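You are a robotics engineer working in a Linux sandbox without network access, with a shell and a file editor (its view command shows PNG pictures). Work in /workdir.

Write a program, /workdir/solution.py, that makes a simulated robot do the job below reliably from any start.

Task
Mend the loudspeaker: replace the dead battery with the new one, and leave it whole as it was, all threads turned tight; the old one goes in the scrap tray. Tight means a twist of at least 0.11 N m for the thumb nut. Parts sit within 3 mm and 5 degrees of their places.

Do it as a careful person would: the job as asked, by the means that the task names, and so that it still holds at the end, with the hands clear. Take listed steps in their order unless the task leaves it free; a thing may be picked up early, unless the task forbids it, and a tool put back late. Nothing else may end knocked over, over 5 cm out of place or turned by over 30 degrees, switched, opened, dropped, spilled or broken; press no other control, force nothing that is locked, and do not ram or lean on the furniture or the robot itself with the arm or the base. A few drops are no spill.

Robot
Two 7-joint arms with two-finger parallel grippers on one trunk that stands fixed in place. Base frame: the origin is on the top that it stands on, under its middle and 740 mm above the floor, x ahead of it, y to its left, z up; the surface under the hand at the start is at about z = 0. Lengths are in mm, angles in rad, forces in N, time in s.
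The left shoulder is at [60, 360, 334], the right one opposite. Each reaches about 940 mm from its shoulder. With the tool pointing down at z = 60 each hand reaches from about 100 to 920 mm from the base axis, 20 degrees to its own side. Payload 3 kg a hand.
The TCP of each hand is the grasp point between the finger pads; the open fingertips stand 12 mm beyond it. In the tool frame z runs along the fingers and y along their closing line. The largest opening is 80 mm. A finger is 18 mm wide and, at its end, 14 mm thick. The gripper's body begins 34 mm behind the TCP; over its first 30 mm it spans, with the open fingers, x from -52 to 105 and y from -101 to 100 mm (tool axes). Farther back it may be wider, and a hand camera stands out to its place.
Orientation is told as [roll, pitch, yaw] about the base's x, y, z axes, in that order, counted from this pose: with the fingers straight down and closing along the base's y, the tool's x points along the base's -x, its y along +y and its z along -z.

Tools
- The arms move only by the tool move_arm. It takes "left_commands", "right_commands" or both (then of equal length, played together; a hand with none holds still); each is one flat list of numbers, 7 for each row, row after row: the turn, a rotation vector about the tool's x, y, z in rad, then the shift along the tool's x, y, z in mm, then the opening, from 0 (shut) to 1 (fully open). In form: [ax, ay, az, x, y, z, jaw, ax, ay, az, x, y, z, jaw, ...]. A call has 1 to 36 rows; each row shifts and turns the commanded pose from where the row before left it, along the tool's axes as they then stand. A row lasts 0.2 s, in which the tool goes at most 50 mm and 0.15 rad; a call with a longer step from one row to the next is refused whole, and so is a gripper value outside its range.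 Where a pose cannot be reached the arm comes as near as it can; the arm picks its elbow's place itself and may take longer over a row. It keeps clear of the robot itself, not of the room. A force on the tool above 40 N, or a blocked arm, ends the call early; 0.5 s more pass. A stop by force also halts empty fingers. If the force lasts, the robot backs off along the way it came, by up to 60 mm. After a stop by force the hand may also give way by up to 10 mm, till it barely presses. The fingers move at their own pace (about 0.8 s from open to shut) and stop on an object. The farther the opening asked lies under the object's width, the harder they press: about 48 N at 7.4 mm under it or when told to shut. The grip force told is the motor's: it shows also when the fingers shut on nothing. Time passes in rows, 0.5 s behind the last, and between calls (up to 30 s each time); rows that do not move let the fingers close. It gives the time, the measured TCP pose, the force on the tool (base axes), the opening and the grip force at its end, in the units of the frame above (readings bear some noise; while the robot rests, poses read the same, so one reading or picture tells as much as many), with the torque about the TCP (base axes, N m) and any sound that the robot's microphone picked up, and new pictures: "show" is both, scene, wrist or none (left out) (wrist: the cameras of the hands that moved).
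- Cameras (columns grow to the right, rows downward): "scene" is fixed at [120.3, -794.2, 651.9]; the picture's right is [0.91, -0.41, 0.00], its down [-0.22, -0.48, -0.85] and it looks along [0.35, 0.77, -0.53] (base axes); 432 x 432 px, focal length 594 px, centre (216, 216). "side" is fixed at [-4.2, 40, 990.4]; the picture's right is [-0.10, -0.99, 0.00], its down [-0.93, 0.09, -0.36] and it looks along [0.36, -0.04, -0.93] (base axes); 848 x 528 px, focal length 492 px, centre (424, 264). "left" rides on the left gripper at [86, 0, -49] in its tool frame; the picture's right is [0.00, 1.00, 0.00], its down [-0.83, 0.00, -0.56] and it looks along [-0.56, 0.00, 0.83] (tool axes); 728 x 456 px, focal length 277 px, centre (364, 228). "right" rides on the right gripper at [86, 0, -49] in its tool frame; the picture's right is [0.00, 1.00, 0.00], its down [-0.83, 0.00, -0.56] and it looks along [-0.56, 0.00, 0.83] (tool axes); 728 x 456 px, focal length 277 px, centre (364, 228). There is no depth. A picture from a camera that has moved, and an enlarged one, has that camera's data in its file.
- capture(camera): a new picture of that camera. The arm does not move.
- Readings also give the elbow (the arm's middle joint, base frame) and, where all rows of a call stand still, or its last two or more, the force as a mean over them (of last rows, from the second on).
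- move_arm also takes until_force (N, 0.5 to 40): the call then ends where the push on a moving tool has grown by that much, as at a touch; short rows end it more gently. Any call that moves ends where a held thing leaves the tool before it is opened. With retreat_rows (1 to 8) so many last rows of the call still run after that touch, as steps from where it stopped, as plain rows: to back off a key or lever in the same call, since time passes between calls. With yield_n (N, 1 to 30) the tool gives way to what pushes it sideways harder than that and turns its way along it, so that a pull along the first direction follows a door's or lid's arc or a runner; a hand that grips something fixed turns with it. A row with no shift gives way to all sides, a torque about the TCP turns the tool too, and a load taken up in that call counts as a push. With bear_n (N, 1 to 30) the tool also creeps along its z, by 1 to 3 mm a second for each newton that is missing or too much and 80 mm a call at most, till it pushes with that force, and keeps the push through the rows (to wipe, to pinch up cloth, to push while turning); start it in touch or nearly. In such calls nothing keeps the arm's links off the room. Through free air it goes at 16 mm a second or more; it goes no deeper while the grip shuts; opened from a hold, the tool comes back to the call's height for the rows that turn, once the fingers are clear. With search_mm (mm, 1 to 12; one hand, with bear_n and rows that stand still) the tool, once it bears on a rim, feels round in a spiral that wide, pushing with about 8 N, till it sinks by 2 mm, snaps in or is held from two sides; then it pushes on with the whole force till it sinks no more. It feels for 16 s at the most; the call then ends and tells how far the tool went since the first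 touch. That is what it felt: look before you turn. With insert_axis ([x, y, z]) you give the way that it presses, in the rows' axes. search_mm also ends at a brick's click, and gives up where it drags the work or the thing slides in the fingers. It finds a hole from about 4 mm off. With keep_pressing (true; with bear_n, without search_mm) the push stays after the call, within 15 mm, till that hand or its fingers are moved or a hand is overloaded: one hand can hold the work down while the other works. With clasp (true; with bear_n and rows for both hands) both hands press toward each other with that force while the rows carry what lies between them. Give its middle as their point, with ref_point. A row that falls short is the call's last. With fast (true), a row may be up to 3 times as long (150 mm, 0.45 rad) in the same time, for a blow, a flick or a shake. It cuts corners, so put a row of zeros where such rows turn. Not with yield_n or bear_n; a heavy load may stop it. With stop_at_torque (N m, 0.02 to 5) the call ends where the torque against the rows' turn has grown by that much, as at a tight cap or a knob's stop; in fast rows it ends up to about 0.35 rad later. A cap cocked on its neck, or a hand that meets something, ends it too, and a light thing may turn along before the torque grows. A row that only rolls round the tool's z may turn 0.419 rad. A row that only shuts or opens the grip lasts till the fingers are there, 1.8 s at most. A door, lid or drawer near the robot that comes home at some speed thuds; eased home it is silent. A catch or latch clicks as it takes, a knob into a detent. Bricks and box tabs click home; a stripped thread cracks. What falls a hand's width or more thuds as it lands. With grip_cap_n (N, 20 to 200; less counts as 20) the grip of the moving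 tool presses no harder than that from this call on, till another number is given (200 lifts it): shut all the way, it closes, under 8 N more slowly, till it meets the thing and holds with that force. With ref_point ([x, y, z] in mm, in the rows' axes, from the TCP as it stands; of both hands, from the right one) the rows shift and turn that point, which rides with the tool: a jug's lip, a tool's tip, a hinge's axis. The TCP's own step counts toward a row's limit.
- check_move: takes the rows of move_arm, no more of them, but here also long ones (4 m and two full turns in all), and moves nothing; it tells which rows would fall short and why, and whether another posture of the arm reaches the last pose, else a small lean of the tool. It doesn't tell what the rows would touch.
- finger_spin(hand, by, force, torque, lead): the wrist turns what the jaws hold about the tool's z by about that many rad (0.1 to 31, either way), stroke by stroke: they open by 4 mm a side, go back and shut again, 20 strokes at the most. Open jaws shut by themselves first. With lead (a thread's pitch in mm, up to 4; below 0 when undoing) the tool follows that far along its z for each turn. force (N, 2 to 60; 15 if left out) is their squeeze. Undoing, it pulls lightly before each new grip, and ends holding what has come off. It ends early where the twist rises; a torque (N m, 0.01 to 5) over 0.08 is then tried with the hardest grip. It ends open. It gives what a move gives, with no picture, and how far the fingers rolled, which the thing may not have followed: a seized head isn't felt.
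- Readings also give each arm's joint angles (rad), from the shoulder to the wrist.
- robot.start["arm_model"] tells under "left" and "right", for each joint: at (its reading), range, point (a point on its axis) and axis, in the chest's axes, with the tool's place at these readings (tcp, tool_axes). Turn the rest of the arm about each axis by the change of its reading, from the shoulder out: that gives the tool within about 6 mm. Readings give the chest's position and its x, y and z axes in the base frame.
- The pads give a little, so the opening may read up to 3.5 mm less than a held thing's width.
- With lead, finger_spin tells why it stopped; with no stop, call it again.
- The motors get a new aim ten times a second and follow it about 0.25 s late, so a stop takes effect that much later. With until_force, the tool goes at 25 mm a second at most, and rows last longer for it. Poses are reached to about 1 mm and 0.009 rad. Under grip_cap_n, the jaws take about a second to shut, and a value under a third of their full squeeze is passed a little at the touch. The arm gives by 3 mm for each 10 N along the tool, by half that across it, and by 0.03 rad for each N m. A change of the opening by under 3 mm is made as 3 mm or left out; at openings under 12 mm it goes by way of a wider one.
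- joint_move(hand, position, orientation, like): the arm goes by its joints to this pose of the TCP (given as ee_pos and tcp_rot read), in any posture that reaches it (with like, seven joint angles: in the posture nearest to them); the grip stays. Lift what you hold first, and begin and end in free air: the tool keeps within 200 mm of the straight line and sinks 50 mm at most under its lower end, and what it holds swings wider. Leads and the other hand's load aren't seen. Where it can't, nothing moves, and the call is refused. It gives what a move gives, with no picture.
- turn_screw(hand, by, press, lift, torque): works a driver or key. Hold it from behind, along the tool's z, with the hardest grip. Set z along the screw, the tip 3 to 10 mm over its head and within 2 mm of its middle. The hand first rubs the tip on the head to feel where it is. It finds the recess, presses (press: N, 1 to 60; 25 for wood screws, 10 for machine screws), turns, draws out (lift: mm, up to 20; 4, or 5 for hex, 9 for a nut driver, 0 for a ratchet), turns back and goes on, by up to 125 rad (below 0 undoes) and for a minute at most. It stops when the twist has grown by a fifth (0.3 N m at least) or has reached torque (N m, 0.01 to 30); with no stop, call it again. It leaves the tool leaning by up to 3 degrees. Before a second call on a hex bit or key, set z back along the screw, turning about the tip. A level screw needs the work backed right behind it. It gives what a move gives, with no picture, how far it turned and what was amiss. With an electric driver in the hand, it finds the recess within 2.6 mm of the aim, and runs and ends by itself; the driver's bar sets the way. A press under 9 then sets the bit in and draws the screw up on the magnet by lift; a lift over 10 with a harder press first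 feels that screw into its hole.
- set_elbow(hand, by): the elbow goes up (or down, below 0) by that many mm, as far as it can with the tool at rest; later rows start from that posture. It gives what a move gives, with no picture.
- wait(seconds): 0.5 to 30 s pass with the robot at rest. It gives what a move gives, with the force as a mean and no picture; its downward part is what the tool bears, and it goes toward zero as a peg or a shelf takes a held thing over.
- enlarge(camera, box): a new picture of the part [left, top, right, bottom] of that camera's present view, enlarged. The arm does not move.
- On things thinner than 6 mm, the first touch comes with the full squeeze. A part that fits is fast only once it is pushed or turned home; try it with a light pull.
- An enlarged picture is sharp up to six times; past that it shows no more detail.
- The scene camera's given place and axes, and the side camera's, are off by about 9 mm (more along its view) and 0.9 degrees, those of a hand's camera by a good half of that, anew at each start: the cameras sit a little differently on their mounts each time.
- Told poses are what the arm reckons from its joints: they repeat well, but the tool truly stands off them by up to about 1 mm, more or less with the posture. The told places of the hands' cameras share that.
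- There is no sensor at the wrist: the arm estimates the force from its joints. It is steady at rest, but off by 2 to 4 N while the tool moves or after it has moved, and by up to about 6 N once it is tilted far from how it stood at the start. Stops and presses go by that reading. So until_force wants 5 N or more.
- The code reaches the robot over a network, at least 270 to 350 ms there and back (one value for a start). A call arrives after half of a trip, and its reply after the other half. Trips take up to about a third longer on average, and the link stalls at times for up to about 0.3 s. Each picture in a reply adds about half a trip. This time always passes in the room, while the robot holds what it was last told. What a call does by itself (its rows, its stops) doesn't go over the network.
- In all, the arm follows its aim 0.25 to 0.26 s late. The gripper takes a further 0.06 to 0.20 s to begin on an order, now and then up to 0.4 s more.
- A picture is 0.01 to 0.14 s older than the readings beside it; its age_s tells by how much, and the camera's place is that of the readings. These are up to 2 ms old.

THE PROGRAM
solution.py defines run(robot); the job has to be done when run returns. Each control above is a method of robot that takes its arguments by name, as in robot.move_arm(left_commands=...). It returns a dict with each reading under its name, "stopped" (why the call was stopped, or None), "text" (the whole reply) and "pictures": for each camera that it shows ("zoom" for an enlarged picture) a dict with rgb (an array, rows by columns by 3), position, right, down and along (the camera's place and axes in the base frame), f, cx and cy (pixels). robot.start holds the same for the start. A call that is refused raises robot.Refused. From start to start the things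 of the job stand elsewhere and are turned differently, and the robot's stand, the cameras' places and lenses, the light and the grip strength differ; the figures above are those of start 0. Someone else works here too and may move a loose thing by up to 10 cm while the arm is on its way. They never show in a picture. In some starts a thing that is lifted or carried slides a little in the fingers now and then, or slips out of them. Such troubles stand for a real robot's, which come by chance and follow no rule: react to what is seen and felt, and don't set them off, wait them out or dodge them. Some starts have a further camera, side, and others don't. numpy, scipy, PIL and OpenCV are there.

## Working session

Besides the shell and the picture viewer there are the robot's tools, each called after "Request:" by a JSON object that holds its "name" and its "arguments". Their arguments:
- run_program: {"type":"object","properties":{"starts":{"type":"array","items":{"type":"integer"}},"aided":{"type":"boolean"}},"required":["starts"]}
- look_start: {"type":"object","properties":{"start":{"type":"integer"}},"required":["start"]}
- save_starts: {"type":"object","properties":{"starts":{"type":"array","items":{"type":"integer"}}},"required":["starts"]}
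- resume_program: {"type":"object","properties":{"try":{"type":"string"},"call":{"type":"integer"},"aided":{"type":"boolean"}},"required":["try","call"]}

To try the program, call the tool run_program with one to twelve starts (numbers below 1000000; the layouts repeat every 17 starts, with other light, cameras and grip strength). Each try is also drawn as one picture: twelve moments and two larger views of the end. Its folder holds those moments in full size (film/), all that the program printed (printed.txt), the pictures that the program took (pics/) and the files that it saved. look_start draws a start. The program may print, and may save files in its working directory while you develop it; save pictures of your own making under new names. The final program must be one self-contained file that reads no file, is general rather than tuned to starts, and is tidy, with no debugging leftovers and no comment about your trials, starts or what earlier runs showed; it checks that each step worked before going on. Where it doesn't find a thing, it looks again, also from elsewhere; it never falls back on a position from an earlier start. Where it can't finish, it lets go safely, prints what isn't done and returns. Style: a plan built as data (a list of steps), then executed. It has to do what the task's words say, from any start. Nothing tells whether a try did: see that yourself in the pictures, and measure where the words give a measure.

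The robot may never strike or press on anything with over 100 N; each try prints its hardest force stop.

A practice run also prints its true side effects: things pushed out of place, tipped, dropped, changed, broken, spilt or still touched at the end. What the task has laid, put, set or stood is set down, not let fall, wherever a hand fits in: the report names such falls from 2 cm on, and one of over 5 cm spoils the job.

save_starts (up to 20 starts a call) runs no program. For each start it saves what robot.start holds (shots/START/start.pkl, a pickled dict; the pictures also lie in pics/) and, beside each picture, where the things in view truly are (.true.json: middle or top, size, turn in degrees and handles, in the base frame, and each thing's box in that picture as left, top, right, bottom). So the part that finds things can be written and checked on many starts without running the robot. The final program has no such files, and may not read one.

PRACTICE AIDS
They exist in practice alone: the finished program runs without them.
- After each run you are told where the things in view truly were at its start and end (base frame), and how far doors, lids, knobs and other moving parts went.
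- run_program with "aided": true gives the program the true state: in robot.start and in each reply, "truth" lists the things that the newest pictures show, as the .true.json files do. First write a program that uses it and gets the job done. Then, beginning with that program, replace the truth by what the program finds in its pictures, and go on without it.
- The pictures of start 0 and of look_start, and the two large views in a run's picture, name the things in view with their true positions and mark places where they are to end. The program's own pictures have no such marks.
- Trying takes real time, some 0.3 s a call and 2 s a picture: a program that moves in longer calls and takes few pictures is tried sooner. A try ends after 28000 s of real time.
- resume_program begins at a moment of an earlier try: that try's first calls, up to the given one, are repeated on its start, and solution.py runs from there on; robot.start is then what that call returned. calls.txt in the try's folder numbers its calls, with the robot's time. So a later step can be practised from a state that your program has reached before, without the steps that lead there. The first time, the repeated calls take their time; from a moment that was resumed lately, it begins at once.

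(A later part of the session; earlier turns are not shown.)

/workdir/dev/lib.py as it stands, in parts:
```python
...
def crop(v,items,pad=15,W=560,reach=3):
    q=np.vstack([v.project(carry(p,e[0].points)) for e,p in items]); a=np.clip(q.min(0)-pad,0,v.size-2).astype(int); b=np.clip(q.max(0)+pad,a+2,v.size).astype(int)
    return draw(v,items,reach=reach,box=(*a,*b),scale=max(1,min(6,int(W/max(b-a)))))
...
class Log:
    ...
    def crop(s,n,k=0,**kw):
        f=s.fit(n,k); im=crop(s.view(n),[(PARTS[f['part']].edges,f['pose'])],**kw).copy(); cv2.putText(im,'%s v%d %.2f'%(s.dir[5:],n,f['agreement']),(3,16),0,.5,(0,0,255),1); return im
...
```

Request:
{"name": "run_program", "arguments": {"starts": [152,153,154,155,156,157,158,159,160,161,162,163]}}

```text
start 152: the program ran to its end; ended at 994 s after 269 calls; force stops 0; side effects: none; picture: runs/086_start152/film.png
truly, at the start (base frame, mm): new battery middle [398.0, 226.0, 5.0], turned 51.0 degrees; grille cover middle [268.0, 230.0, 40.0], turned -90.0 degrees; scrap tray top [275.0, -2.0, 4.0], turned -111.0 degrees; leaflet middle [549.0, 303.0, 133.0], turned -88.0 degrees; scrap tray middle [275.0, -2.0, 12.0], turned 69.0 degrees; speaker back shell middle [268.0, 230.0, 28.0], turned -90.0 degrees; power bank sleeve middle [418.0, -225.0, 41.0], turned -90.0 degrees
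truly, at the end (base frame, mm): new battery middle [268.0, 230.0, 23.0], turned -90.0 degrees; grille cover middle [268.0, 230.0, 40.0], turned -90.0 degrees; dead battery middle [277.0, -1.0, 9.0], turned -81.0 degrees; scrap tray top [275.0, -2.0, 4.0], turned -111.0 degrees; speaker back shell middle [268.0, 230.0, 28.0], turned -90.0 degrees; scrap tray middle [275.0, -2.0, 12.0], turned 69.0 degrees; leaflet middle [549.0, 303.0, 133.0], turned -88.0 degrees
While trying to put back the board: the board slipped out of the fingers.
While trying to put back the driver plate: the driver plate slipped out of the fingers.
While trying to clip the cover on: the cover slipped out of the fingers.
The loudspeaker is mended.

start 153: the program ran to its end; ended at 832 s after 234 calls; force stops 0; side effects: none; picture: runs/086_start153/film.png
truly, at the start (base frame, mm): new battery middle [201.0, -104.0, 5.0], turned -62.0 degrees; grille cover middle [318.0, 30.0, 40.0], turned -90.0 degrees; scrap tray top [366.0, -155.0, 4.0], turned -103.0 degrees; power bank sleeve middle [468.0, -425.0, 41.0], turned -90.0 degrees; leaflet middle [586.0, -18.0, 133.0], turned -95.0 degrees; scrap tray middle [366.0, -155.0, 12.0], turned 77.0 degrees; round cell middle [258.0, -380.0, 36.0], turned -90.0 degrees; round cell middle [258.0, -414.0, 36.0], turned -90.0 degrees; upper cell spacer middle [403.0, -490.0, 12.0], turned -90.0 degrees; round cell middle [258.0, -448.0, 36.0], turned -90.0 degrees; lower cell spacer middle [338.0, -490.0, 7.0], turned -90.0 degrees; round cell middle [258.0, -482.0, 36.0], turned -90.0 degrees
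truly, at the end (base frame, mm): new battery middle [318.0, 30.0, 23.0], turned -89.0 degrees; grille cover middle [318.0, 30.0, 40.0], turned -90.0 degrees; dead battery middle [368.0, -155.0, 9.0], turned -163.0 degrees; scrap tray top [366.0, -155.0, 4.0], turned -103.0 degrees; speaker back shell middle [318.0, 30.0, 28.0], turned -90.0 degrees; scrap tray middle [366.0, -155.0, 12.0], turned 77.0 degrees; leaflet middle [586.0, -18.0, 133.0], turned -95.0 degrees
While trying to screw the left nut tight: the left nut slipped out of the fingers.
The loudspeaker is mended.

start 154: the program ran to its end; ended at 825 s after 225 calls; force stops 0; side effects: none; picture: runs/086_start154/film.png
truly, at the start (base frame, mm): new battery middle [153.0, 117.0, 5.0], turned -145.0 degrees; grille cover middle [268.0, 80.0, 40.0], turned -90.0 degrees; scrap tray top [216.0, -171.0, 4.0], turned 133.0 degrees; leaflet middle [509.0, 50.0, 133.0], turned -84.0 degrees; power bank sleeve middle [418.0, -375.0, 41.0], turned -90.0 degrees; speaker back shell middle [268.0, 80.0, 28.0], turned -90.0 degrees
truly, at the end (base frame, mm): new battery middle [268.0, 79.0, 23.0], turned -90.0 degrees; grille cover middle [268.0, 80.0, 40.0], turned -90.0 degrees; dead battery middle [218.0, -168.0, 9.0], turned -137.0 degrees; scrap tray top [216.0, -171.0, 4.0], turned 133.0 degrees; leaflet middle [509.0, 50.0, 133.0], turned -84.0 degrees; speaker back shell middle [268.0, 80.0, 28.0], turned -90.0 degrees; scrap tray middle [216.0, -171.0, 12.0], turned -47.0 degrees
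While trying to clip the cover on: the cover slipped out of the fingers.
The loudspeaker is mended.

start 155: the program ran to its end; ended at 787 s after 219 calls; force stops 0; side effects: none; picture: runs/086_start155/film.png
truly, at the start (base frame, mm): new battery middle [222.0, -42.0, 5.0], turned -56.0 degrees; grille cover middle [318.0, 80.0, 40.0], turned -90.0 degrees; scrap tray top [383.0, -163.0, 4.0], turned 73.0 degrees; leaflet middle [613.0, 176.0, 133.0], turned -96.0 degrees; power bank sleeve middle [468.0, -375.0, 41.0], turned -90.0 degrees; scrap tray middle [383.0, -163.0, 12.0], turned -107.0 degrees; speaker back shell middle [318.0, 80.0, 28.0], turned -90.0 degrees
truly, at the end (base frame, mm): new battery middle [318.0, 79.0, 23.0], turned -90.0 degrees; grille cover middle [318.0, 80.0, 40.0], turned -90.0 degrees; dead battery middle [382.0, -160.0, 9.0], turned -78.0 degrees; scrap tray top [383.0, -163.0, 4.0], turned 73.0 degrees; speaker back shell middle [318.0, 80.0, 28.0], turned -90.0 degrees; scrap tray middle [383.0, -163.0, 12.0], turned -107.0 degrees; leaflet middle [613.0, 176.0, 133.0], turned -96.0 degrees
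While trying to put in the new battery: the new battery slipped out of the fingers.
The loudspeaker is mended.

start 156: the program ran to its end; ended at 751 s after 212 calls; force stops 0; side effects: none; picture: runs/086_start156/film.png
truly, at the start (base frame, mm): new battery middle [352.0, -41.0, 5.0], turned -27.0 degrees; grille cover middle [318.0, 130.0, 40.0], turned -90.0 degrees; scrap tray top [373.0, -181.0, 4.0], turned 103.0 degrees; leaflet middle [583.0, 198.0, 133.0], turned -93.0 degrees; power bank sleeve middle [468.0, -325.0, 41.0], turned -90.0 degrees; scrap tray middle [373.0, -181.0, 12.0], turned -77.0 degrees; speaker back shell middle [318.0, 130.0, 28.0], turned -90.0 degrees
truly, at the end (base frame, mm): new battery middle [318.0, 130.0, 23.0], turned -90.0 degrees; grille cover middle [318.0, 130.0, 40.0], turned -90.0 degrees; dead battery middle [375.0, -184.0, 9.0], turned 13.0 degrees; scrap tray top [374.0, -181.0, 4.0], turned 103.0 degrees; speaker back shell middle [318.0, 130.0, 28.0], turned -90.0 degrees; leaflet middle [583.0, 198.0, 133.0], turned -93.0 degrees; scrap tray middle [374.0, -181.0, 12.0], turned -77.0 degrees
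The loudspeaker is mended.

start 157: the program ran to its end; ended at 783 s after 217 calls; force stops 0; side effects: none; picture: runs/086_start157/film.png
truly, at the start (base frame, mm): new battery middle [405.0, -39.0, 5.0], turned -126.0 degrees; grille cover middle [318.0, 130.0, 40.0], turned -90.0 degrees; scrap tray top [258.0, -100.0, 4.0], turned 55.0 degrees; leaflet middle [576.0, 37.0, 133.0], turned -83.0 degrees; speaker back shell middle [318.0, 130.0, 28.0], turned -90.0 degrees; power bank sleeve middle [468.0, -325.0, 41.0], turned -90.0 degrees
truly, at the end (base frame, mm): new battery middle [317.0, 130.0, 23.0], turned -90.0 degrees; grille cover middle [317.0, 130.0, 40.0], turned -90.0 degrees; dead battery middle [260.0, -100.0, 9.0], turned -94.0 degrees; scrap tray top [258.0, -100.0, 4.0], turned 55.0 degrees; leaflet middle [576.0, 37.0, 133.0], turned -83.0 degrees; speaker back shell middle [317.0, 130.0, 28.0], turned -90.0 degrees; scrap tray middle [258.0, -100.0, 12.0], turned -125.0 degrees
While trying to take out the driver plate: the driver plate slipped out of the fingers.
The loudspeaker is mended.

start 158: the program ran to its end; ended at 816 s after 230 calls; force stops 0; side effects: none; picture: runs/086_start158/film.png
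truly, at the start (base frame, mm): new battery middle [151.0, 48.0, 5.0], turned 158.0 degrees; grille cover middle [318.0, 230.0, 40.0], turned -90.0 degrees; scrap tray top [264.0, -38.0, 4.0], turned 177.0 degrees; leaflet middle [561.0, 302.0, 133.0], turned -95.0 degrees; speaker back shell middle [318.0, 230.0, 28.0], turned -90.0 degrees; power bank sleeve middle [468.0, -225.0, 41.0], turned -90.0 degrees; scrap tray middle [264.0, -38.0, 12.0], turned -3.0 degrees
truly, at the end (base frame, mm): new battery middle [318.0, 230.0, 23.0], turned -90.0 degrees; grille cover middle [318.0, 230.0, 40.0], turned -90.0 degrees; dead battery middle [266.0, -39.0, 9.0], turned -123.0 degrees; scrap tray top [264.0, -38.0, 4.0], turned 177.0 degrees; speaker back shell middle [318.0, 230.0, 28.0], turned -90.0 degrees; leaflet middle [561.0, 302.0, 133.0], turned -95.0 degrees; scrap tray middle [264.0, -38.0, 12.0], turned -3.0 degrees
While trying to put in the new battery: the fingers have no hold on the new battery yet.
The loudspeaker is mended.

start 159: the program ran to its end; ended at 773 s after 215 calls; force stops 0; side effects: none; picture: runs/086_start159/film.png
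truly, at the start (base frame, mm): new battery middle [353.0, 155.0, 5.0], turned 175.0 degrees; grille cover middle [268.0, 130.0, 40.0], turned -90.0 degrees; scrap tray top [257.0, -97.0, 4.0], turned -104.0 degrees; leaflet middle [535.0, 140.0, 133.0], turned -93.0 degrees; scrap tray middle [257.0, -97.0, 12.0], turned 76.0 degrees; speaker back shell middle [268.0, 130.0, 28.0], turned -90.0 degrees; power bank sleeve middle [418.0, -325.0, 41.0], turned -90.0 degrees; round cell middle [208.0, -280.0, 36.0], turned -90.0 degrees
truly, at the end (base frame, mm): new battery middle [268.0, 129.0, 23.0], turned -90.0 degrees; grille cover middle [268.0, 130.0, 40.0], turned -90.0 degrees; dead battery middle [260.0, -96.0, 9.0], turned -104.0 degrees; scrap tray top [257.0, -97.0, 4.0], turned -104.0 degrees; speaker back shell middle [268.0, 130.0, 28.0], turned -90.0 degrees; scrap tray middle [257.0, -97.0, 12.0], turned 76.0 degrees; leaflet middle [535.0, 140.0, 133.0], turned -93.0 degrees
The loudspeaker is mended.

start 160: the program ran to its end; ended at 831 s after 230 calls; force stops 0; side effects: none; picture: runs/086_start160/film.png
truly, at the start (base frame, mm): new battery middle [355.0, 6.0, 5.0], turned 64.0 degrees; grille cover middle [268.0, 80.0, 40.0], turned -90.0 degrees; scrap tray top [324.0, -130.0, 4.0], turned -107.0 degrees; leaflet middle [514.0, 119.0, 133.0], turned -93.0 degrees; power bank sleeve middle [418.0, -375.0, 41.0], turned -90.0 degrees; scrap tray middle [324.0, -130.0, 12.0], turned 73.0 degrees; speaker back shell middle [268.0, 80.0, 28.0], turned -90.0 degrees
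truly, at the end (base frame, mm): new battery middle [268.0, 79.0, 23.0], turned -91.0 degrees; grille cover middle [268.0, 80.0, 40.0], turned -90.0 degrees; dead battery middle [326.0, -129.0, 9.0], turned -107.0 degrees; scrap tray top [324.0, -130.0, 4.0], turned -107.0 degrees; speaker back shell middle [268.0, 80.0, 28.0], turned -90.0 degrees; scrap tray middle [324.0, -130.0, 12.0], turned 73.0 degrees; leaflet middle [514.0, 119.0, 133.0], turned -93.0 degrees
While trying to put back the board: the fingers have no hold on the board yet.
The loudspeaker is mended.

start 161: the program ran to its end; ended at 734 s after 210 calls; force stops 0; side effects: none; picture: runs/086_start161/film.png
truly, at the start (base frame, mm): new battery middle [226.0, 200.0, 5.0], turned 66.0 degrees; grille cover middle [318.0, 30.0, 40.0], turned -90.0 degrees; scrap tray top [381.0, -280.0, 4.0], turned 93.0 degrees; leaflet middle [523.0, 60.0, 133.0], turned -88.0 degrees; scrap tray middle [381.0, -280.0, 12.0], turned -87.0 degrees; speaker back shell middle [318.0, 30.0, 28.0], turned -90.0 degrees; power bank sleeve middle [468.0, -425.0, 41.0], turned -90.0 degrees; round cell middle [258.0, -380.0, 36.0], turned -90.0 degrees; round cell middle [258.0, -414.0, 36.0], turned -90.0 degrees
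truly, at the end (base frame, mm): new battery middle [318.0, 30.0, 23.0], turned -89.0 degrees; grille cover middle [318.0, 30.0, 40.0], turned -90.0 degrees; dead battery middle [383.0, -283.0, 9.0], turned -88.0 degrees; scrap tray top [381.0, -280.0, 4.0], turned 93.0 degrees; leaflet middle [523.0, 60.0, 133.0], turned -88.0 degrees; speaker back shell middle [318.0, 30.0, 28.0], turned -90.0 degrees; scrap tray middle [381.0, -280.0, 12.0], turned -87.0 degrees
The loudspeaker is mended.

start 162: the program ran to its end; ended at 874 s after 240 calls; force stops 0; side effects: none; picture: runs/086_start162/film.png
truly, at the start (base frame, mm): new battery middle [414.0, 163.0, 5.0], turned 44.0 degrees; grille cover middle [318.0, 130.0, 40.0], turned -90.0 degrees; scrap tray top [429.0, -93.0, 4.0], turned 168.0 degrees; leaflet middle [570.0, 249.0, 133.0], turned -87.0 degrees; scrap tray middle [429.0, -93.0, 12.0], turned -12.0 degrees; power bank sleeve middle [468.0, -325.0, 41.0], turned -90.0 degrees; speaker back shell middle [318.0, 130.0, 28.0], turned -90.0 degrees
truly, at the end (base frame, mm): new battery middle [318.0, 129.0, 23.0], turned -89.0 degrees; grille cover middle [318.0, 130.0, 40.0], turned -90.0 degrees; dead battery middle [428.0, -92.0, 9.0], turned -102.0 degrees; scrap tray top [429.0, -93.0, 4.0], turned 168.0 degrees; speaker back shell middle [318.0, 130.0, 28.0], turned -90.0 degrees; scrap tray middle [429.0, -93.0, 12.0], turned -12.0 degrees; leaflet middle [570.0, 249.0, 133.0], turned -87.0 degrees
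While trying to take out the driver plate: the driver plate slipped out of the fingers.
While trying to screw the right nut tight: the right nut slipped out of the fingers.
The loudspeaker is mended.

start 163: the program ran to its end; ended at 918 s after 246 calls; force stops 0; side effects: none; picture: runs/086_start163/film.png
truly, at the start (base frame, mm): new battery middle [425.0, 267.0, 5.0], turned -113.0 degrees; grille cover middle [318.0, 230.0, 40.0], turned -90.0 degrees; scrap tray top [400.0, -23.0, 4.0], turned -170.0 degrees; leaflet middle [601.0, 309.0, 133.0], turned -92.0 degrees; scrap tray middle [400.0, -23.0, 12.0], turned 10.0 degrees; speaker back shell middle [318.0, 230.0, 28.0], turned -90.0 degrees; power bank sleeve middle [468.0, -225.0, 41.0], turned -90.0 degrees
truly, at the end (base frame, mm): new battery middle [318.0, 229.0, 23.0], turned -90.0 degrees; grille cover middle [318.0, 230.0, 40.0], turned -90.0 degrees; dead battery middle [403.0, -26.0, 9.0], turned -81.0 degrees; scrap tray top [400.0, -23.0, 4.0], turned -170.0 degrees; speaker back shell middle [318.0, 230.0, 28.0], turned -90.0 degrees; scrap tray middle [400.0, -23.0, 12.0], turned 10.0 degrees; leaflet middle [601.0, 309.0, 133.0], turned -92.0 degrees
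While trying to take out the board: the board slipped out of the fingers.
While trying to put the dead battery in the scrap tray: the dead battery slipped out of the fingers.
While trying to put back the driver plate: the driver plate slipped out of the fingers.
The loudspeaker is mended.
```

View /workdir/runs/086_start152/film.png

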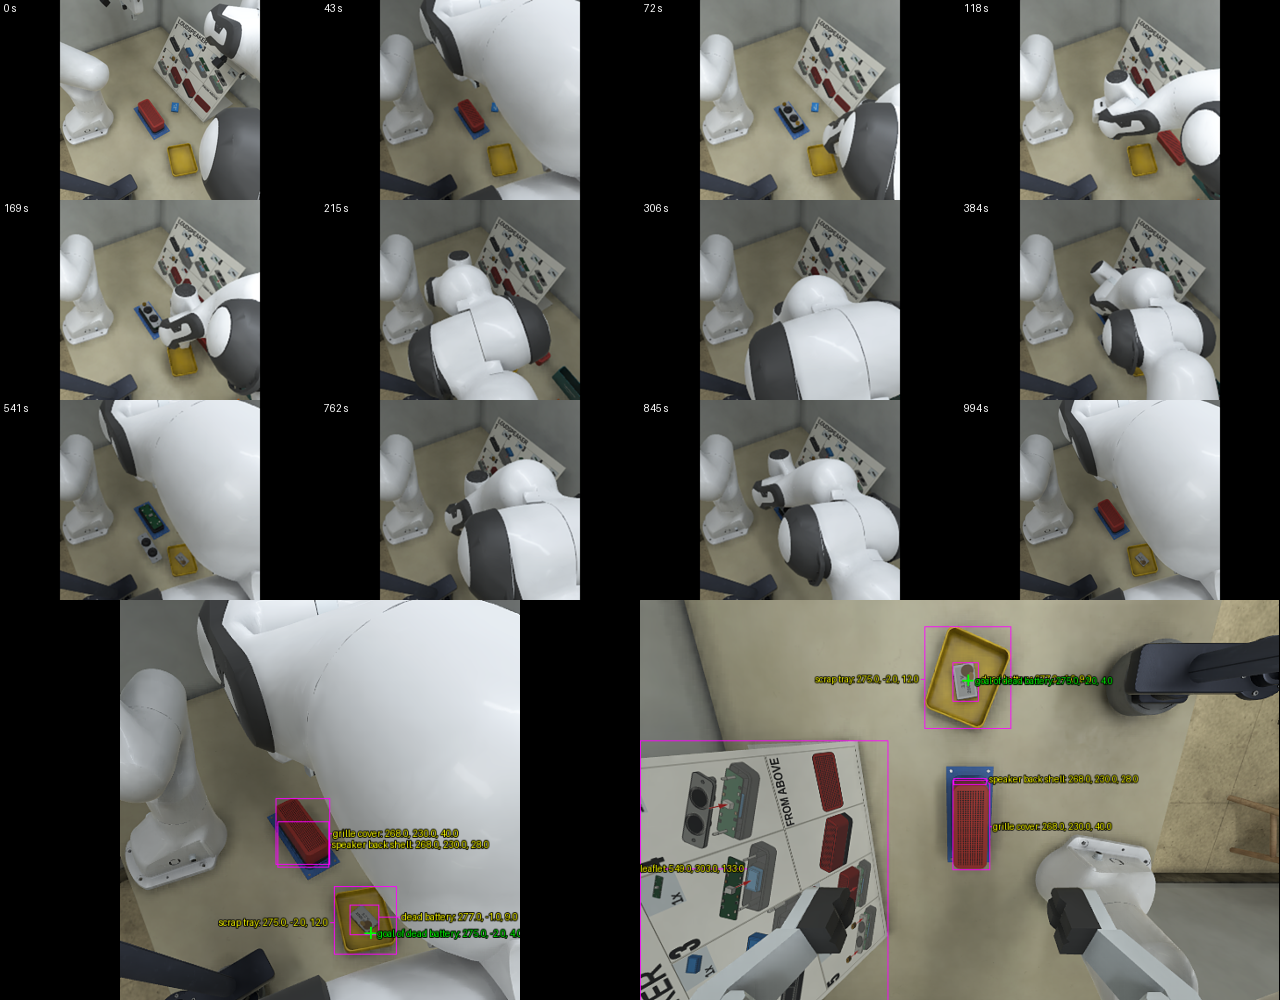

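```bash
cd /workdir && ls runs/086_start152 runs/086_start152/film && cat runs/086_start152/printed.txt | head -30 && tail -5 runs/086_start152/calls.txt | cut -c1-250
```

```text
runs/086_start152:
calls.txt
film
film.png
pics
printed.txt
solution.py

runs/086_start152/film:
00_0s.png
01_43s.png
02_72s.png
03_118s.png
04_169s.png
05_215s.png
06_306s.png
07_384s.png
08_541s.png
09_762s.png
10_845s.png
11_994s.png
While trying to put back the board: the board slipped out of the fingers.
While trying to put back the driver plate: the driver plate slipped out of the fingers.
While trying to clip the cover on: the cover slipped out of the fingers.
The loudspeaker is mended.
265 984.5 s move_arm
266 985.8 s move_arm
267 987.3 s move_arm
268 989.9 s move_arm
269 993.4 s move_arm
```

```bash
cd /workdir && python3 -c "
from PIL import Image, ImageDraw
W,H=480,300
im=Image.new('RGB',(W*3,H*4))
for k,s in enumerate(range(152,164)):
    f=Image.open(f'runs/086_start{s}/film.png').convert('RGB')
    c=f.crop((640,600,1280,1000)).resize((W,H))
    ImageDraw.Draw(c).text((4,4),str(s),fill=(255,0,0))
    im.paste(c,((k%3)*W,(k//3)*H))
im.save('v/end086.png')
"
```

```text
(no output)
```

View /workdir/v/end086.png

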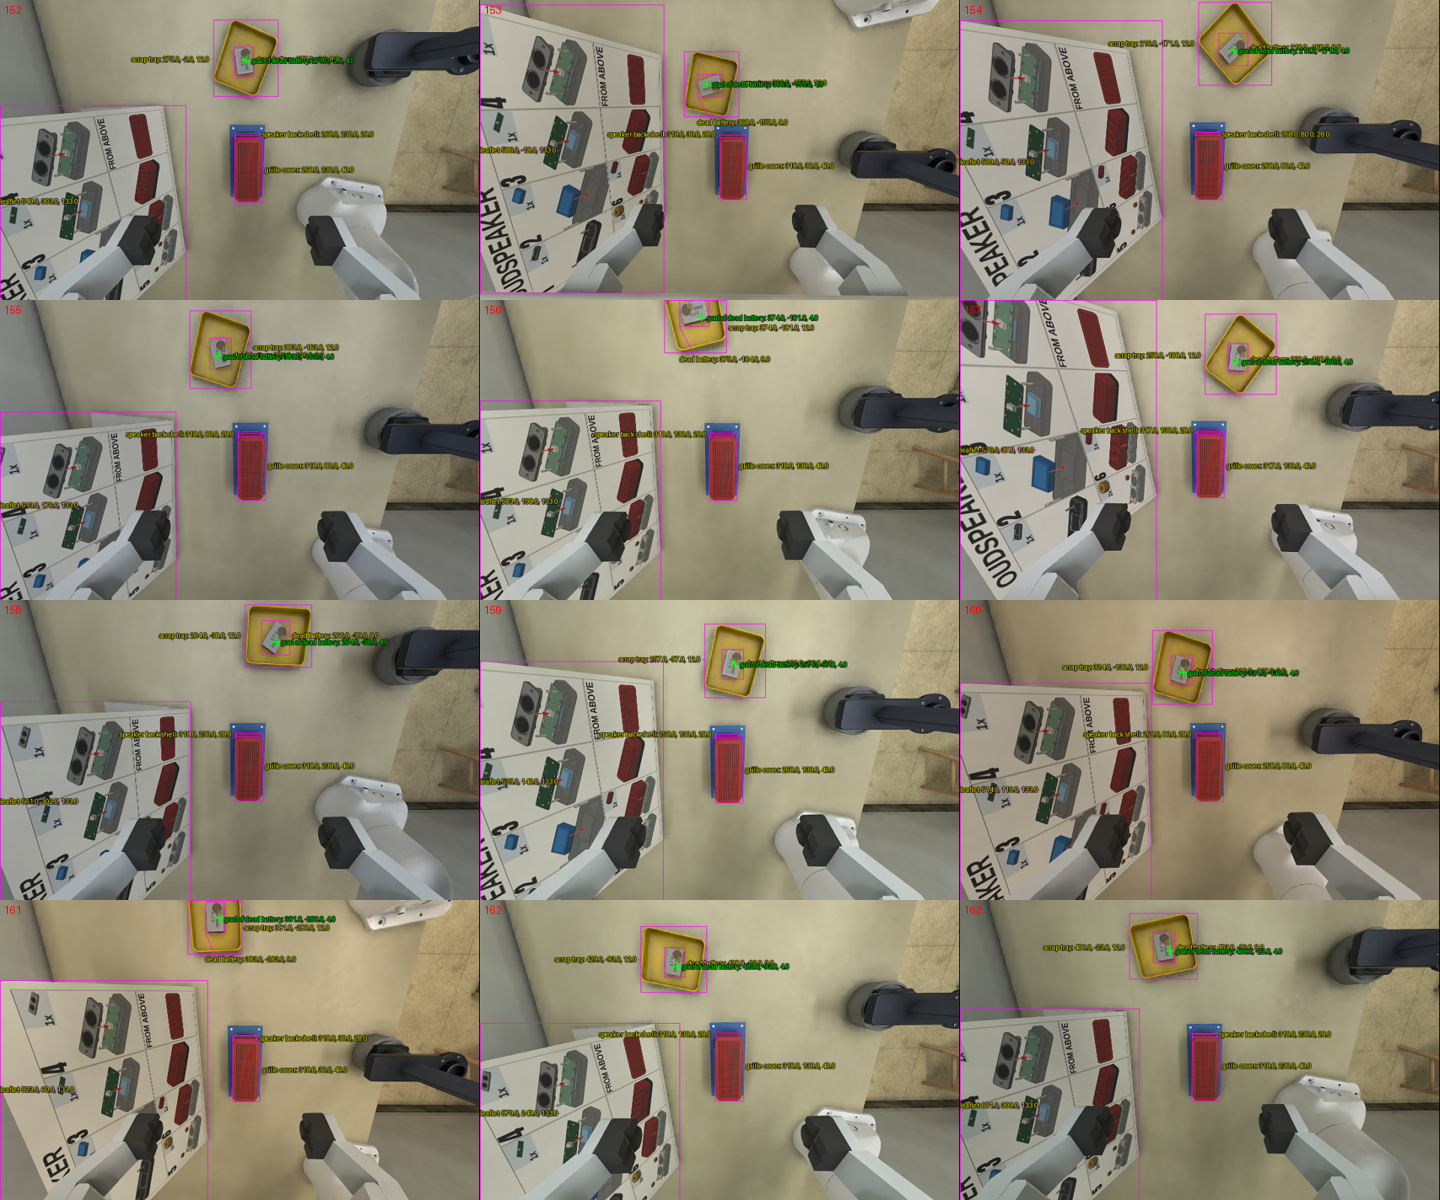

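```bash
cd /workdir && sed -n 1,420p solution.py
```

```text
"""Replaces the loudspeaker's dead battery.

The right hand does the work by its own camera; the left one only helps to turn over a part that has fallen.
The job is the list PLAN at the end of this file. Lengths are in mm, angles in rad.
"""
import contextlib
import itertools
import math
from collections import namedtuple

import cv2
import numpy as np
from scipy import ndimage
from scipy.spatial.transform import Rotation

QUARTER = math.pi / 2
FINGERS_DOWN = np.diag([-1.0, 1.0, -1.0, 1.0])


class Setback(Exception):
    """A step did not work this time."""


# ---------------------------------------------------------------- poses (4 x 4, mm)

def frame(rotation, position):
    result = np.eye(4)
    result[:3, :3], result[:3, 3] = rotation, position
    return result


def nudge(step):
    """The pose that shifts by step[:3] and turns by the rotation vector step[3:]."""
    return frame(cv2.Rodrigues(np.array(step[3:6], float))[0], step[:3])


def step_of(pose):
    """The opposite of nudge."""
    return np.r_[pose[:3, 3], Rotation.from_matrix(pose[:3, :3]).as_rotvec()]


def size_of(change):
    """A measure in mm for a change of pose; a turn counts as seen 25 mm from its axis."""
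    return float(np.linalg.norm(step_of(change) * [1, 1, 1, 25, 25, 25]))


def flat(x=0.0, y=0.0, z=0.0, yaw=0.0):
    return nudge([x, y, z, 0, 0, yaw])


def hand_pose(x, y, z, yaw, pitch=0.0):
    """Fingers down; a positive pitch lifts the camera's side."""
    return flat(x, y, z, yaw) @ nudge([0, 0, 0, 0, pitch, 0]) @ FINGERS_DOWN


def inverse(pose):
    return frame(pose[:3, :3].T, -pose[:3, :3].T @ pose[:3, 3])


def carry(pose, points):
    return points @ pose[:3, :3].T + pose[:3, 3]


def raised(pose, height):
    return flat(z=height) @ pose


def wrap(angle, period=2 * math.pi):
    return (angle + period / 2) % period - period / 2


def yaw_of(pose):
    return math.atan2(pose[1, 0] - pose[0, 1], pose[0, 0] + pose[1, 1])


def tilt_of(pose):
    return math.acos(np.clip(pose[2, 2], -1, 1))


def levelled(pose, z):
    return flat(pose[0, 3], pose[1, 3], z, math.atan2(pose[1, 0], pose[0, 0]))


def lies_flat(pose):
    """Whether a part lies upright on the table."""
    return tilt_of(pose) < .01 and abs(pose[2, 3]) < .2


def rolled(quarters):
    """So many quarter turns about the x axis."""
    return nudge([0, 0, 0, quarters * QUARTER, 0, 0])


def side_of(pose):
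    """By how many quarter turns a part is rolled over."""
    return round(math.atan2(pose[2, 1], pose[2, 2]) / QUARTER) % 4


def apart(one, other):
    """The level distance between two poses."""
    return float(np.linalg.norm(one[:2, 3] - other[:2, 3]))


def outline(length, width, radius, z, x=0.0):
    """The corner points of a level rounded rectangle, counter-clockwise."""
    points = []
    for corner, (sx, sy) in enumerate([(1, 1), (-1, 1), (-1, -1), (1, -1)]):
        for angle in np.linspace(0, QUARTER, 9) + corner * QUARTER:
            points.append([x + sx * (length / 2 - radius) + radius * math.cos(angle),
                           sy * (width / 2 - radius) + radius * math.sin(angle), z])
    return np.array(points)


def circle(diameter, z, x=0.0):
    return outline(diameter, diameter, diameter / 2, z, x)


def block(length, width, radius, low, high, bevel=0.0, foot_bevel=0.0):
    """The corner points of a rounded block whose top and bottom edges may be bevelled."""
    layers = [(foot_bevel, low), (0, low + foot_bevel), (0, high - bevel), (bevel, high)]
    return np.vstack([outline(length - 2 * inset, width - 2 * inset, max(radius - inset, 0), z) for inset, z in layers])


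# ---------------------------------------------------------------- pictures

GAMMA = 2.2

# A colour is a list of soft limits (weights of log red, green and blue; threshold; softness),
# in a picture that is scaled so that the table top is neutral.
REDNESS, GREENNESS, BLUENESS = np.array([[1, -1, 0], [-.5, 1, -.5], [0, -1, 1]])
YELLOWNESS, BRIGHTNESS = np.array([[.5, .5, -1], [1 / 3] * 3])
RED = [(REDNESS, .27, .15), (BLUENESS, -.25, .15)]
GREEN = [(-REDNESS, .17, .1), (GREENNESS, .1, .08)]
BLUE = [(BLUENESS - REDNESS, .5, .15), (BLUENESS, .15, .1)]
YELLOW = [(YELLOWNESS, .5, .3), (-REDNESS, -.55, .2)]
BRASS = [(YELLOWNESS + .15 * BRIGHTNESS, .2, .14), (-REDNESS, -.42, .12)]
BLACK = [(-BRIGHTNESS, .85, .3), (REDNESS, -.35, .2), (-REDNESS, -.35, .2)]
DARK = [(-BRIGHTNESS, 1.4, .4)]
NOT_BLUE = [(REDNESS - BLUENESS, -.7, .25)]
GREY = [(-YELLOWNESS, .13, .08), (YELLOWNESS, -.55, .15), (BRIGHTNESS, -.95, .25), (REDNESS, -.3, .15)]

# An edge is the convex outline of some points as a camera sees it, with a colour on its inner side.
# face is 1 for an edge on a part's top, -1 for one on its underside, 0 for the part's own outline.
Edge = namedtuple("Edge", "points colour face", defaults=[0])


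def likeness(scaled, colour):
    """How much each pixel has the colour, from 0 to 1."""
    logs = np.log(scaled)
    return np.clip(np.min([.5 + (logs @ weights - level) / (2 * soft) for weights, level, soft in colour], 0), 0, 1)


class View:
    """A picture of the hand camera, and the pose of the tool when it was taken."""

    def __init__(self, picture, tool, eye):
        self.tool, self.eye = tool, eye
        self.focal, self.centre = picture["f"], np.array([picture["cx"], picture["cy"]]) - .5
        light = ((picture["rgb"] + 8.0) / (eye.table_colour + 8)).astype(np.float32) ** GAMMA
        self.scaled = cv2.GaussianBlur(light, (0, 0), .6) ** (1 / GAMMA)
        self.size = np.array(self.scaled.shape[1::-1])

    @property
    def camera(self):
        return self.tool @ self.eye.mount

    def project(self, points, camera=None):
        seen = carry(inverse(self.camera if camera is None else camera), points)
        return seen[:, :2] / np.maximum(seen[:, 2:], 5) * self.focal + self.centre

    def shows(self, pixels, border=0):
        return np.all((pixels >= border) & (pixels <= self.size - 1 - border), axis=-1)

    def sample(self, pixels):
        return cv2.remap(self.scaled, pixels.astype(np.float32), None, cv2.INTER_LINEAR,
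                         borderMode=cv2.BORDER_REPLICATE)

    def silhouette(self, points, margin=0):
        mask = np.zeros(self.scaled.shape[:2], np.uint8)
        hull = cv2.convexHull(np.clip(self.project(points), -5000, 5000).round().astype(np.int32))
        cv2.fillConvexPoly(mask, hull, 1)
        if margin:
            cv2.polylines(mask, [hull], True, 1, 2 * margin)
        return mask > 0

    def trace(self, edge, pose, reach):
        """Model points along an edge, with the picture's nearest matching edge points.

        Gives the model points, the edge's normals, the pixels found, and which were found."""
        corners = self.project(carry(pose, edge.points))
        order = cv2.convexHull(corners.astype(np.float32), returnPoints=False).ravel()
        sides = corners[np.roll(order, -1)] - corners[order]
        lengths = np.linalg.norm(sides, axis=1) + 1e-9
        ends = np.cumsum(lengths)
        along = (np.arange(count := int(np.clip(ends[-1] / 3, 24, 240))) + .5) * ends[-1] / count
        side = np.searchsorted(ends, along)
        share = ((ends[side] - along) / lengths[side])[:, None]
        points = edge.points[order[side]] * share + edge.points[np.roll(order, -1)[side]] * (1 - share)
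        pixels = self.project(carry(pose, points))
        normals = (sides / lengths[:, None])[side][:, ::-1] * [1, -1]
        ray = (inverse(pose) @ self.camera)[:3, 3] - edge.points.mean(0)
        inside = self.shows(pixels, 4) & (not edge.face or edge.face * ray[2] > .3 * np.linalg.norm(ray))
        if not inside.any():
            return points[:0], normals[:0], pixels[:0], inside[:0]
        points, pixels, normals = points[inside], pixels[inside], normals[inside]

        offsets = np.arange(-reach - 4, reach + 4.1, .5)
        profile = self.sample(pixels[:, None] + normals[:, None] * offsets[:, None])
        drop = ndimage.correlate1d(likeness(profile, edge.colour), [.2] * 5 + [0] + [-.2] * 5, axis=1, mode="nearest")
        drop[:, np.abs(offsets) > reach] = 0
        best = np.argmax(drop - .15 * np.abs(offsets) / reach, axis=1)
        rows, light = np.arange(len(best)), profile ** GAMMA
        found = drop[rows, best] > .35
        change = light[rows, np.minimum(best + 4, len(offsets) - 1)] - light[rows, np.maximum(best - 3, 0)]
        steepness = np.maximum(np.einsum("nsc,nc->ns", np.gradient(light, axis=1), change), 1e-7) ** 2
        offset = offsets[best]
        for _ in range(3):
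            weight = steepness * np.exp(-.5 * ((offsets - offset[:, None]) / 1.2) ** 2)
            offset = weight @ offsets / weight.sum(1)
        return points, normals, pixels + normals * offset[:, None], found


def align(sightings, spread, reaches):
    """Finds the parameters that lay model edges on the pictures' edges.

    A sighting is (view, edges, placing); placing(parameters) gives the part's pose and the camera's mount.
    spread is how far each parameter may lie from zero. Gives the parameters and the share of the edges
    in view that agree with the pictures."""
    spread = np.array(spread, float)
    values, agreement = np.zeros(len(spread)), 0.0
    for reach in reaches:
        matches, total = [], 0
        for view, edges, placing in sightings:
            pose, mount = placing(values)
            as_seen = view.camera @ inverse(view.tool @ mount) @ pose
            points, normals, pixels, found = map(np.concatenate, zip(*[view.trace(e, as_seen, reach) for e in edges]))
            matches.append((view, placing, points[found], normals[found], pixels[found]))
            total += len(found)

        def misses(guess):
            result = []
            for view, placing, points, normals, pixels in matches:
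                pose, mount = placing(guess)
                result.append(np.sum((view.project(carry(pose, points), view.tool @ mount) - pixels) * normals, 1))
            return np.concatenate(result)

        if len(misses(values)) < 12:
            return values, 0.0
        tolerance = max(.5, reach / 6)
        for turn in range(5):
            miss = misses(values)
            slope = np.array([misses(values + d) - miss for d in np.diag(spread) * 1e-3]).T * 1e3
            weight = 1 / (1 + (miss / (tolerance * (3 if turn == 0 else 1))) ** 2) / (2 * tolerance) ** 2
            values = values - spread * np.linalg.solve(slope.T * weight @ slope + np.eye(len(spread)),
                                                       slope.T * weight @ miss + values / spread)
        agreement = np.sum(np.abs(misses(values)) < .45 * reach) / max(total, 24)
    return values, float(agreement)


# ---------------------------------------------------------------- the parts

# pose: the hand in the part's frame. width: between the pads. side: the side that the part has to lie on.
# suits: whether the part can be fitted from this grip or, from another side, turned toward upright.
# askew: whether it goes over the part's corners, which is a last resort.
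Grip = namedtuple("Grip", "pose width side suits askew", defaults=[False])


class Part:
    """Its frame lies in the middle of its underside, x along its length; the speaker's lies on the table.

    seat is its place in the speaker's frame, entry the height of its underside where it first meets the speaker."""

    def __init__(self, name, size, edges, seat=None, entry=0.0, grips=()):
        self.name, self.size, self.edges, self.seat, self.entry = name, size, edges, seat, entry
        low, high = edges[0].points[:, 2].min(), edges[0].points[:, 2].max()
        self.middle, self.section = flat(z=(low + high) / 2), (size[1], high - low)
        self.thin = high - low < size[1] / 5
        shifts = [0, *np.outer([size[0] / 4, size[0] / 2 - 10], [-1, 1]).ravel()] if size[0] > size[1] else [0]
        self.grips = [*grips, *[self.spare_grip(side, shift, pitch, flip) for side in range(4)
                                for pitch in (0, -.3, .3, .6) for flip in (0, math.pi) for shift in shifts]]
        skewed = [self.spare_grip(side, 0, pitch, turn) for side in (0, 2) for pitch in (0, -.3, .6)
                  for turn in np.radians(range(0, 360, 20))]
        self.grips += [grip for grip in skewed if grip.askew and grip.width < 70 and size[0] > size[1]]

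    def look_alikes(self, pose):
        """The pose, and the three others that give the same outline."""
        return [pose @ self.middle @ flat(yaw=yaw) @ rolled(roll) @ inverse(self.middle)
                for roll in (0, 2) for yaw in (0, math.pi)]

    def on_table(self, turned):
        """Its pose when it is turned like that and touches the table at the origin."""
        turn = frame(turned[:3, :3], (0, 0, 0)) @ inverse(self.middle)
        return raised(turn, -carry(turn, body_of(self.size))[:, 2].min())

    def rest(self, side):
        return self.on_table(rolled(side))

    def spare_grip(self, side, shift, pitch=0.0, turn=0.0):
        """A grip across the part as it lies on that side."""
        width, height = self.section[::-1] if side % 2 else self.section
        above = height / 2 - np.clip(height - 1.5, 4.5, 20) + 12 * math.cos(pitch) + 9 * math.sin(abs(pitch))
        pose = self.middle @ rolled(-side) @ flat(yaw=turn) @ hand_pose(shift, 0, above, 0, pitch)
        sine, cosine = abs(math.sin(turn)), abs(math.cos(turn))
        if sine > .1:
            return Grip(pose, min(self.size[0] * sine + width * cosine, (width + 18 * sine) / cosine), side, False, True)
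        return Grip(pose, width, side, side > 0 and pitch <= 0 and self.size[0] / 2 - shift > 36)


def grips_across(width, yaw, height, shifts=(0,), pitches=(0, .3), suits=True):
    """The ways to grip an upright part across one width: the plain ones first, then turned round and leaning."""
    return [Grip(flat(yaw=yaw + flip) @ hand_pose(shift, 0, height, 0, pitch), width, 0, suits and not (flip or pitch))
            for pitch in pitches for flip in (0, math.pi) for shift in shifts]


def body_of(size):
    return block(size[0], size[1], size[0] / 2 if size[0] == size[1] else min(size[1] / 5, 10), 0, size[2])


STUD_X, STUD_TOP, TRAY_FLOOR = 58.0, 53.0, 4.0
THREAD_LEAD, THREAD_TURN, NUT_ON_STUD = .8 / math.tau, 38.0, 51.4  # mm for each rad; rad; mm
JIG_SIZES = [(190, 84, 2), (160, 68, 8)]
TRAY_BLOCKS = ([(flat(), (120, 100, TRAY_FLOOR))] + [(flat(0, y), (120, 5, 24)) for y in (-47.5, 47.5)]
               + [(flat(x, 0, 0, QUARTER), (100, 5, 24)) for x in (-57.5, 57.5)])
CELL = block(49.6, 33.4, 1.5, 0, 10, 1, 1)
CELL_GRIPS = (grips_across(34, math.pi, 17.3, (0, -12, 12), (0, .3, -.3, .6))
              + grips_across(50, QUARTER, 17.3, (0, -7, 7), (0, .3, -.3, .6), suits=False))
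NUT_TURNS = sorted(np.arange(-5, 7) * math.pi / 6, key=abs)
NUT_GRIPS = ([Grip(hand_pose(0, 0, height, math.pi + turn, pitch), 17.5, 0, not pitch)
              for pitch, height in ((0, 14.3), (.3, 16)) for turn in NUT_TURNS]
             + [Grip(rolled(-side) @ hand_pose(0, -4.75 * (2 - side), 0, side * QUARTER + flip, pitch) @ flat(z=-10),
                     17.5, side, not flip) for side in (1, 3) for pitch in (0, -.3) for flip in (0, math.pi)]
             + [Grip(rolled(2) @ hand_pose(0, 0, -4.75, turn, -.42) @ flat(-2.5, 0, -11.7), 17.5, 2, True)
                for turn in NUT_TURNS])
NUT_TIPPING = .82  # the hand's pitch in setting down a nut that is not upright: the camera's side of it comes up
BORES = [Edge(circle(5.8, 9.5), DARK, 1), Edge(circle(6.2, 0), DARK, -1)]
CONES = [Edge(np.vstack([circle(41, 15.6, x), circle(40, 16.6, x)]), BLACK, 1) for x in (-26, 26)]

COVER = Part("cover", (150, 58, 41), [Edge(block(149.75, 57.75, 11.8, -.3, 40.75, 1), RED)],
             flat(z=19), 56, grips_across(58, math.pi, 26))
NUTS = [Part(name, (18, 18, 9.5), [Edge(block(17.6, 17.6, 8.8, 0, 9.5, .6, .6), BRASS)] + BORES,
             flat(x, 0, 46.7), STUD_TOP, NUT_GRIPS)
        for name, x in (("right nut", STUD_X), ("left nut", -STUD_X))]
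PLATE = Part("driver plate", (136, 46, 16), [Edge(block(136, 46, 8.1, 11, 15.7, .4), GREY)] + CONES,
             flat(z=30.8), STUD_TOP - 11, grips_across(46, math.pi, 21))
BOARD = Part("board", (132, 44, 9), [Edge(block(132, 44, 4, 0, 1.6), GREEN)],
             flat(z=29), STUD_TOP, grips_across(12, QUARTER, 15))
DEAD_CELL = Part("dead battery", (50, 34, 10), [Edge(CELL, GREY), Edge(block(50, 34, 1.5, 8.7, 10, 1), GREY, 1)],
                 flat(z=18), 23, CELL_GRIPS)
NEW_CELL = Part("new battery", (50, 34, 10), [Edge(CELL, BLUE)], flat(z=18), 23, CELL_GRIPS)
SHELL = Part("shell", (150, 58, 20), [Edge(np.vstack([block(150, 58, 12, 4, 16), outline(146, 54, 10, 19)]), NOT_BLUE)],
             flat(z=3))
TRAY = Part("scrap tray", (120, 100, 24), [Edge(block(117, 97, 8, 0, 24), YELLOW)])


# ---------------------------------------------------------------- finding things

CELL_MM = 2.5
GROUND = np.stack(np.meshgrid(np.arange(0, 760, CELL_MM), np.arange(-620, 720, CELL_MM), indexing="ij"), -1)

# How far a pose may be off (three shifts, three turns): lying level or anyhow; slid or twisted between the fingers.
LEVEL_SPREAD, LOOSE_SPREAD = (6, 6, .01, 1e-4, 1e-4, .1), (15, 15, 15, .4, .4, .3)
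SLIDE_SPREAD, TWIST_SPREAD = (.3, .3, 4, .005, .005, .005), (4, 1, 4, .02, .1, .02)
# How far from the model an edge is looked for, round by round (px).
NEAR, FAR, VERY_FAR = (14, 6, 3, 3), (30, 14, 6, 3, 3), (50, 30, 14, 6, 3, 3)


class Eye:
    """What is known about the hand camera: its pose on the tool and the table's colour in its pictures."""

    def __init__(self, picture, tool):
        axes = np.c_[picture["right"], picture["down"], picture["along"]]
        self.mount = inverse(tool) @ frame(Rotation.from_matrix(axes).as_matrix(), picture["position"])
        self.table_colour = np.full(3, 128.0)

    def learn_table(self, view):
        near = GROUND[(np.abs(GROUND[..., 0] - 270) < 140) & (np.abs(GROUND[..., 1] - 50) < 280)][::7]
        pixels = view.project(np.c_[near, np.zeros(len(near))])
        shade = np.median(view.sample(pixels[view.shows(pixels)][None])[0], axis=0)
        self.table_colour = (self.table_colour + 8) * shade - 8
        view.scaled /= shade

    def calibrate(self, views, cover):
        """Corrects the mount from several views of the closed speaker; gives the cover's pose, or None."""
        def placing(values):
            return cover @ flat(values[6], values[7], 0, values[8]), self.mount @ nudge(values[:6])

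        values, agreement = align([(view, COVER.edges, placing) for view in views],
                                  [10] * 3 + [.01] * 3 + [15, 15, .05], VERY_FAR)
        if agreement < .7:
            return None
        cover, self.mount = placing(values)
        return cover


def refine(views, part, pose, spread=LEVEL_SPREAD, reaches=NEAR, axes=None):
    """The part's pose near the given one, and how well it agrees with the pictures."""
    axes = flat(*(pose @ part.middle)[:3, 3]) if axes is None else axes

    def placing(values):
        return axes @ nudge(values) @ inverse(axes) @ pose, views[0].eye.mount

    values, agreement = align([(view, part.edges, placing) for view in views], spread, reaches)
    return placing(values)[0], agreement


def bare_table(view):
    """The pixels that show the table top."""
    logs = cv2.GaussianBlur(np.log(view.scaled), (0, 0), 1.2)
    plain = ((logs @ YELLOWNESS > -.06) & (logs @ YELLOWNESS < .16)
             & (np.abs(logs @ REDNESS) < .09) & (logs @ BRIGHTNESS > -.9))
    labels, count = ndimage.label(ndimage.binary_opening(plain, iterations=2))
    areas = np.bincount(labels.ravel(), minlength=count + 1)
    areas[0] = 0
    return areas[labels] > 4000


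def overhead(view, z):
    """The picture as a map of the ground grid at height z, and the cells that it covers."""
    pixels = view.project(np.c_[GROUND.reshape(-1, 2), np.full(GROUND[..., 0].size, z)]).reshape(GROUND.shape)
    return pixels, view.shows(pixels)
```

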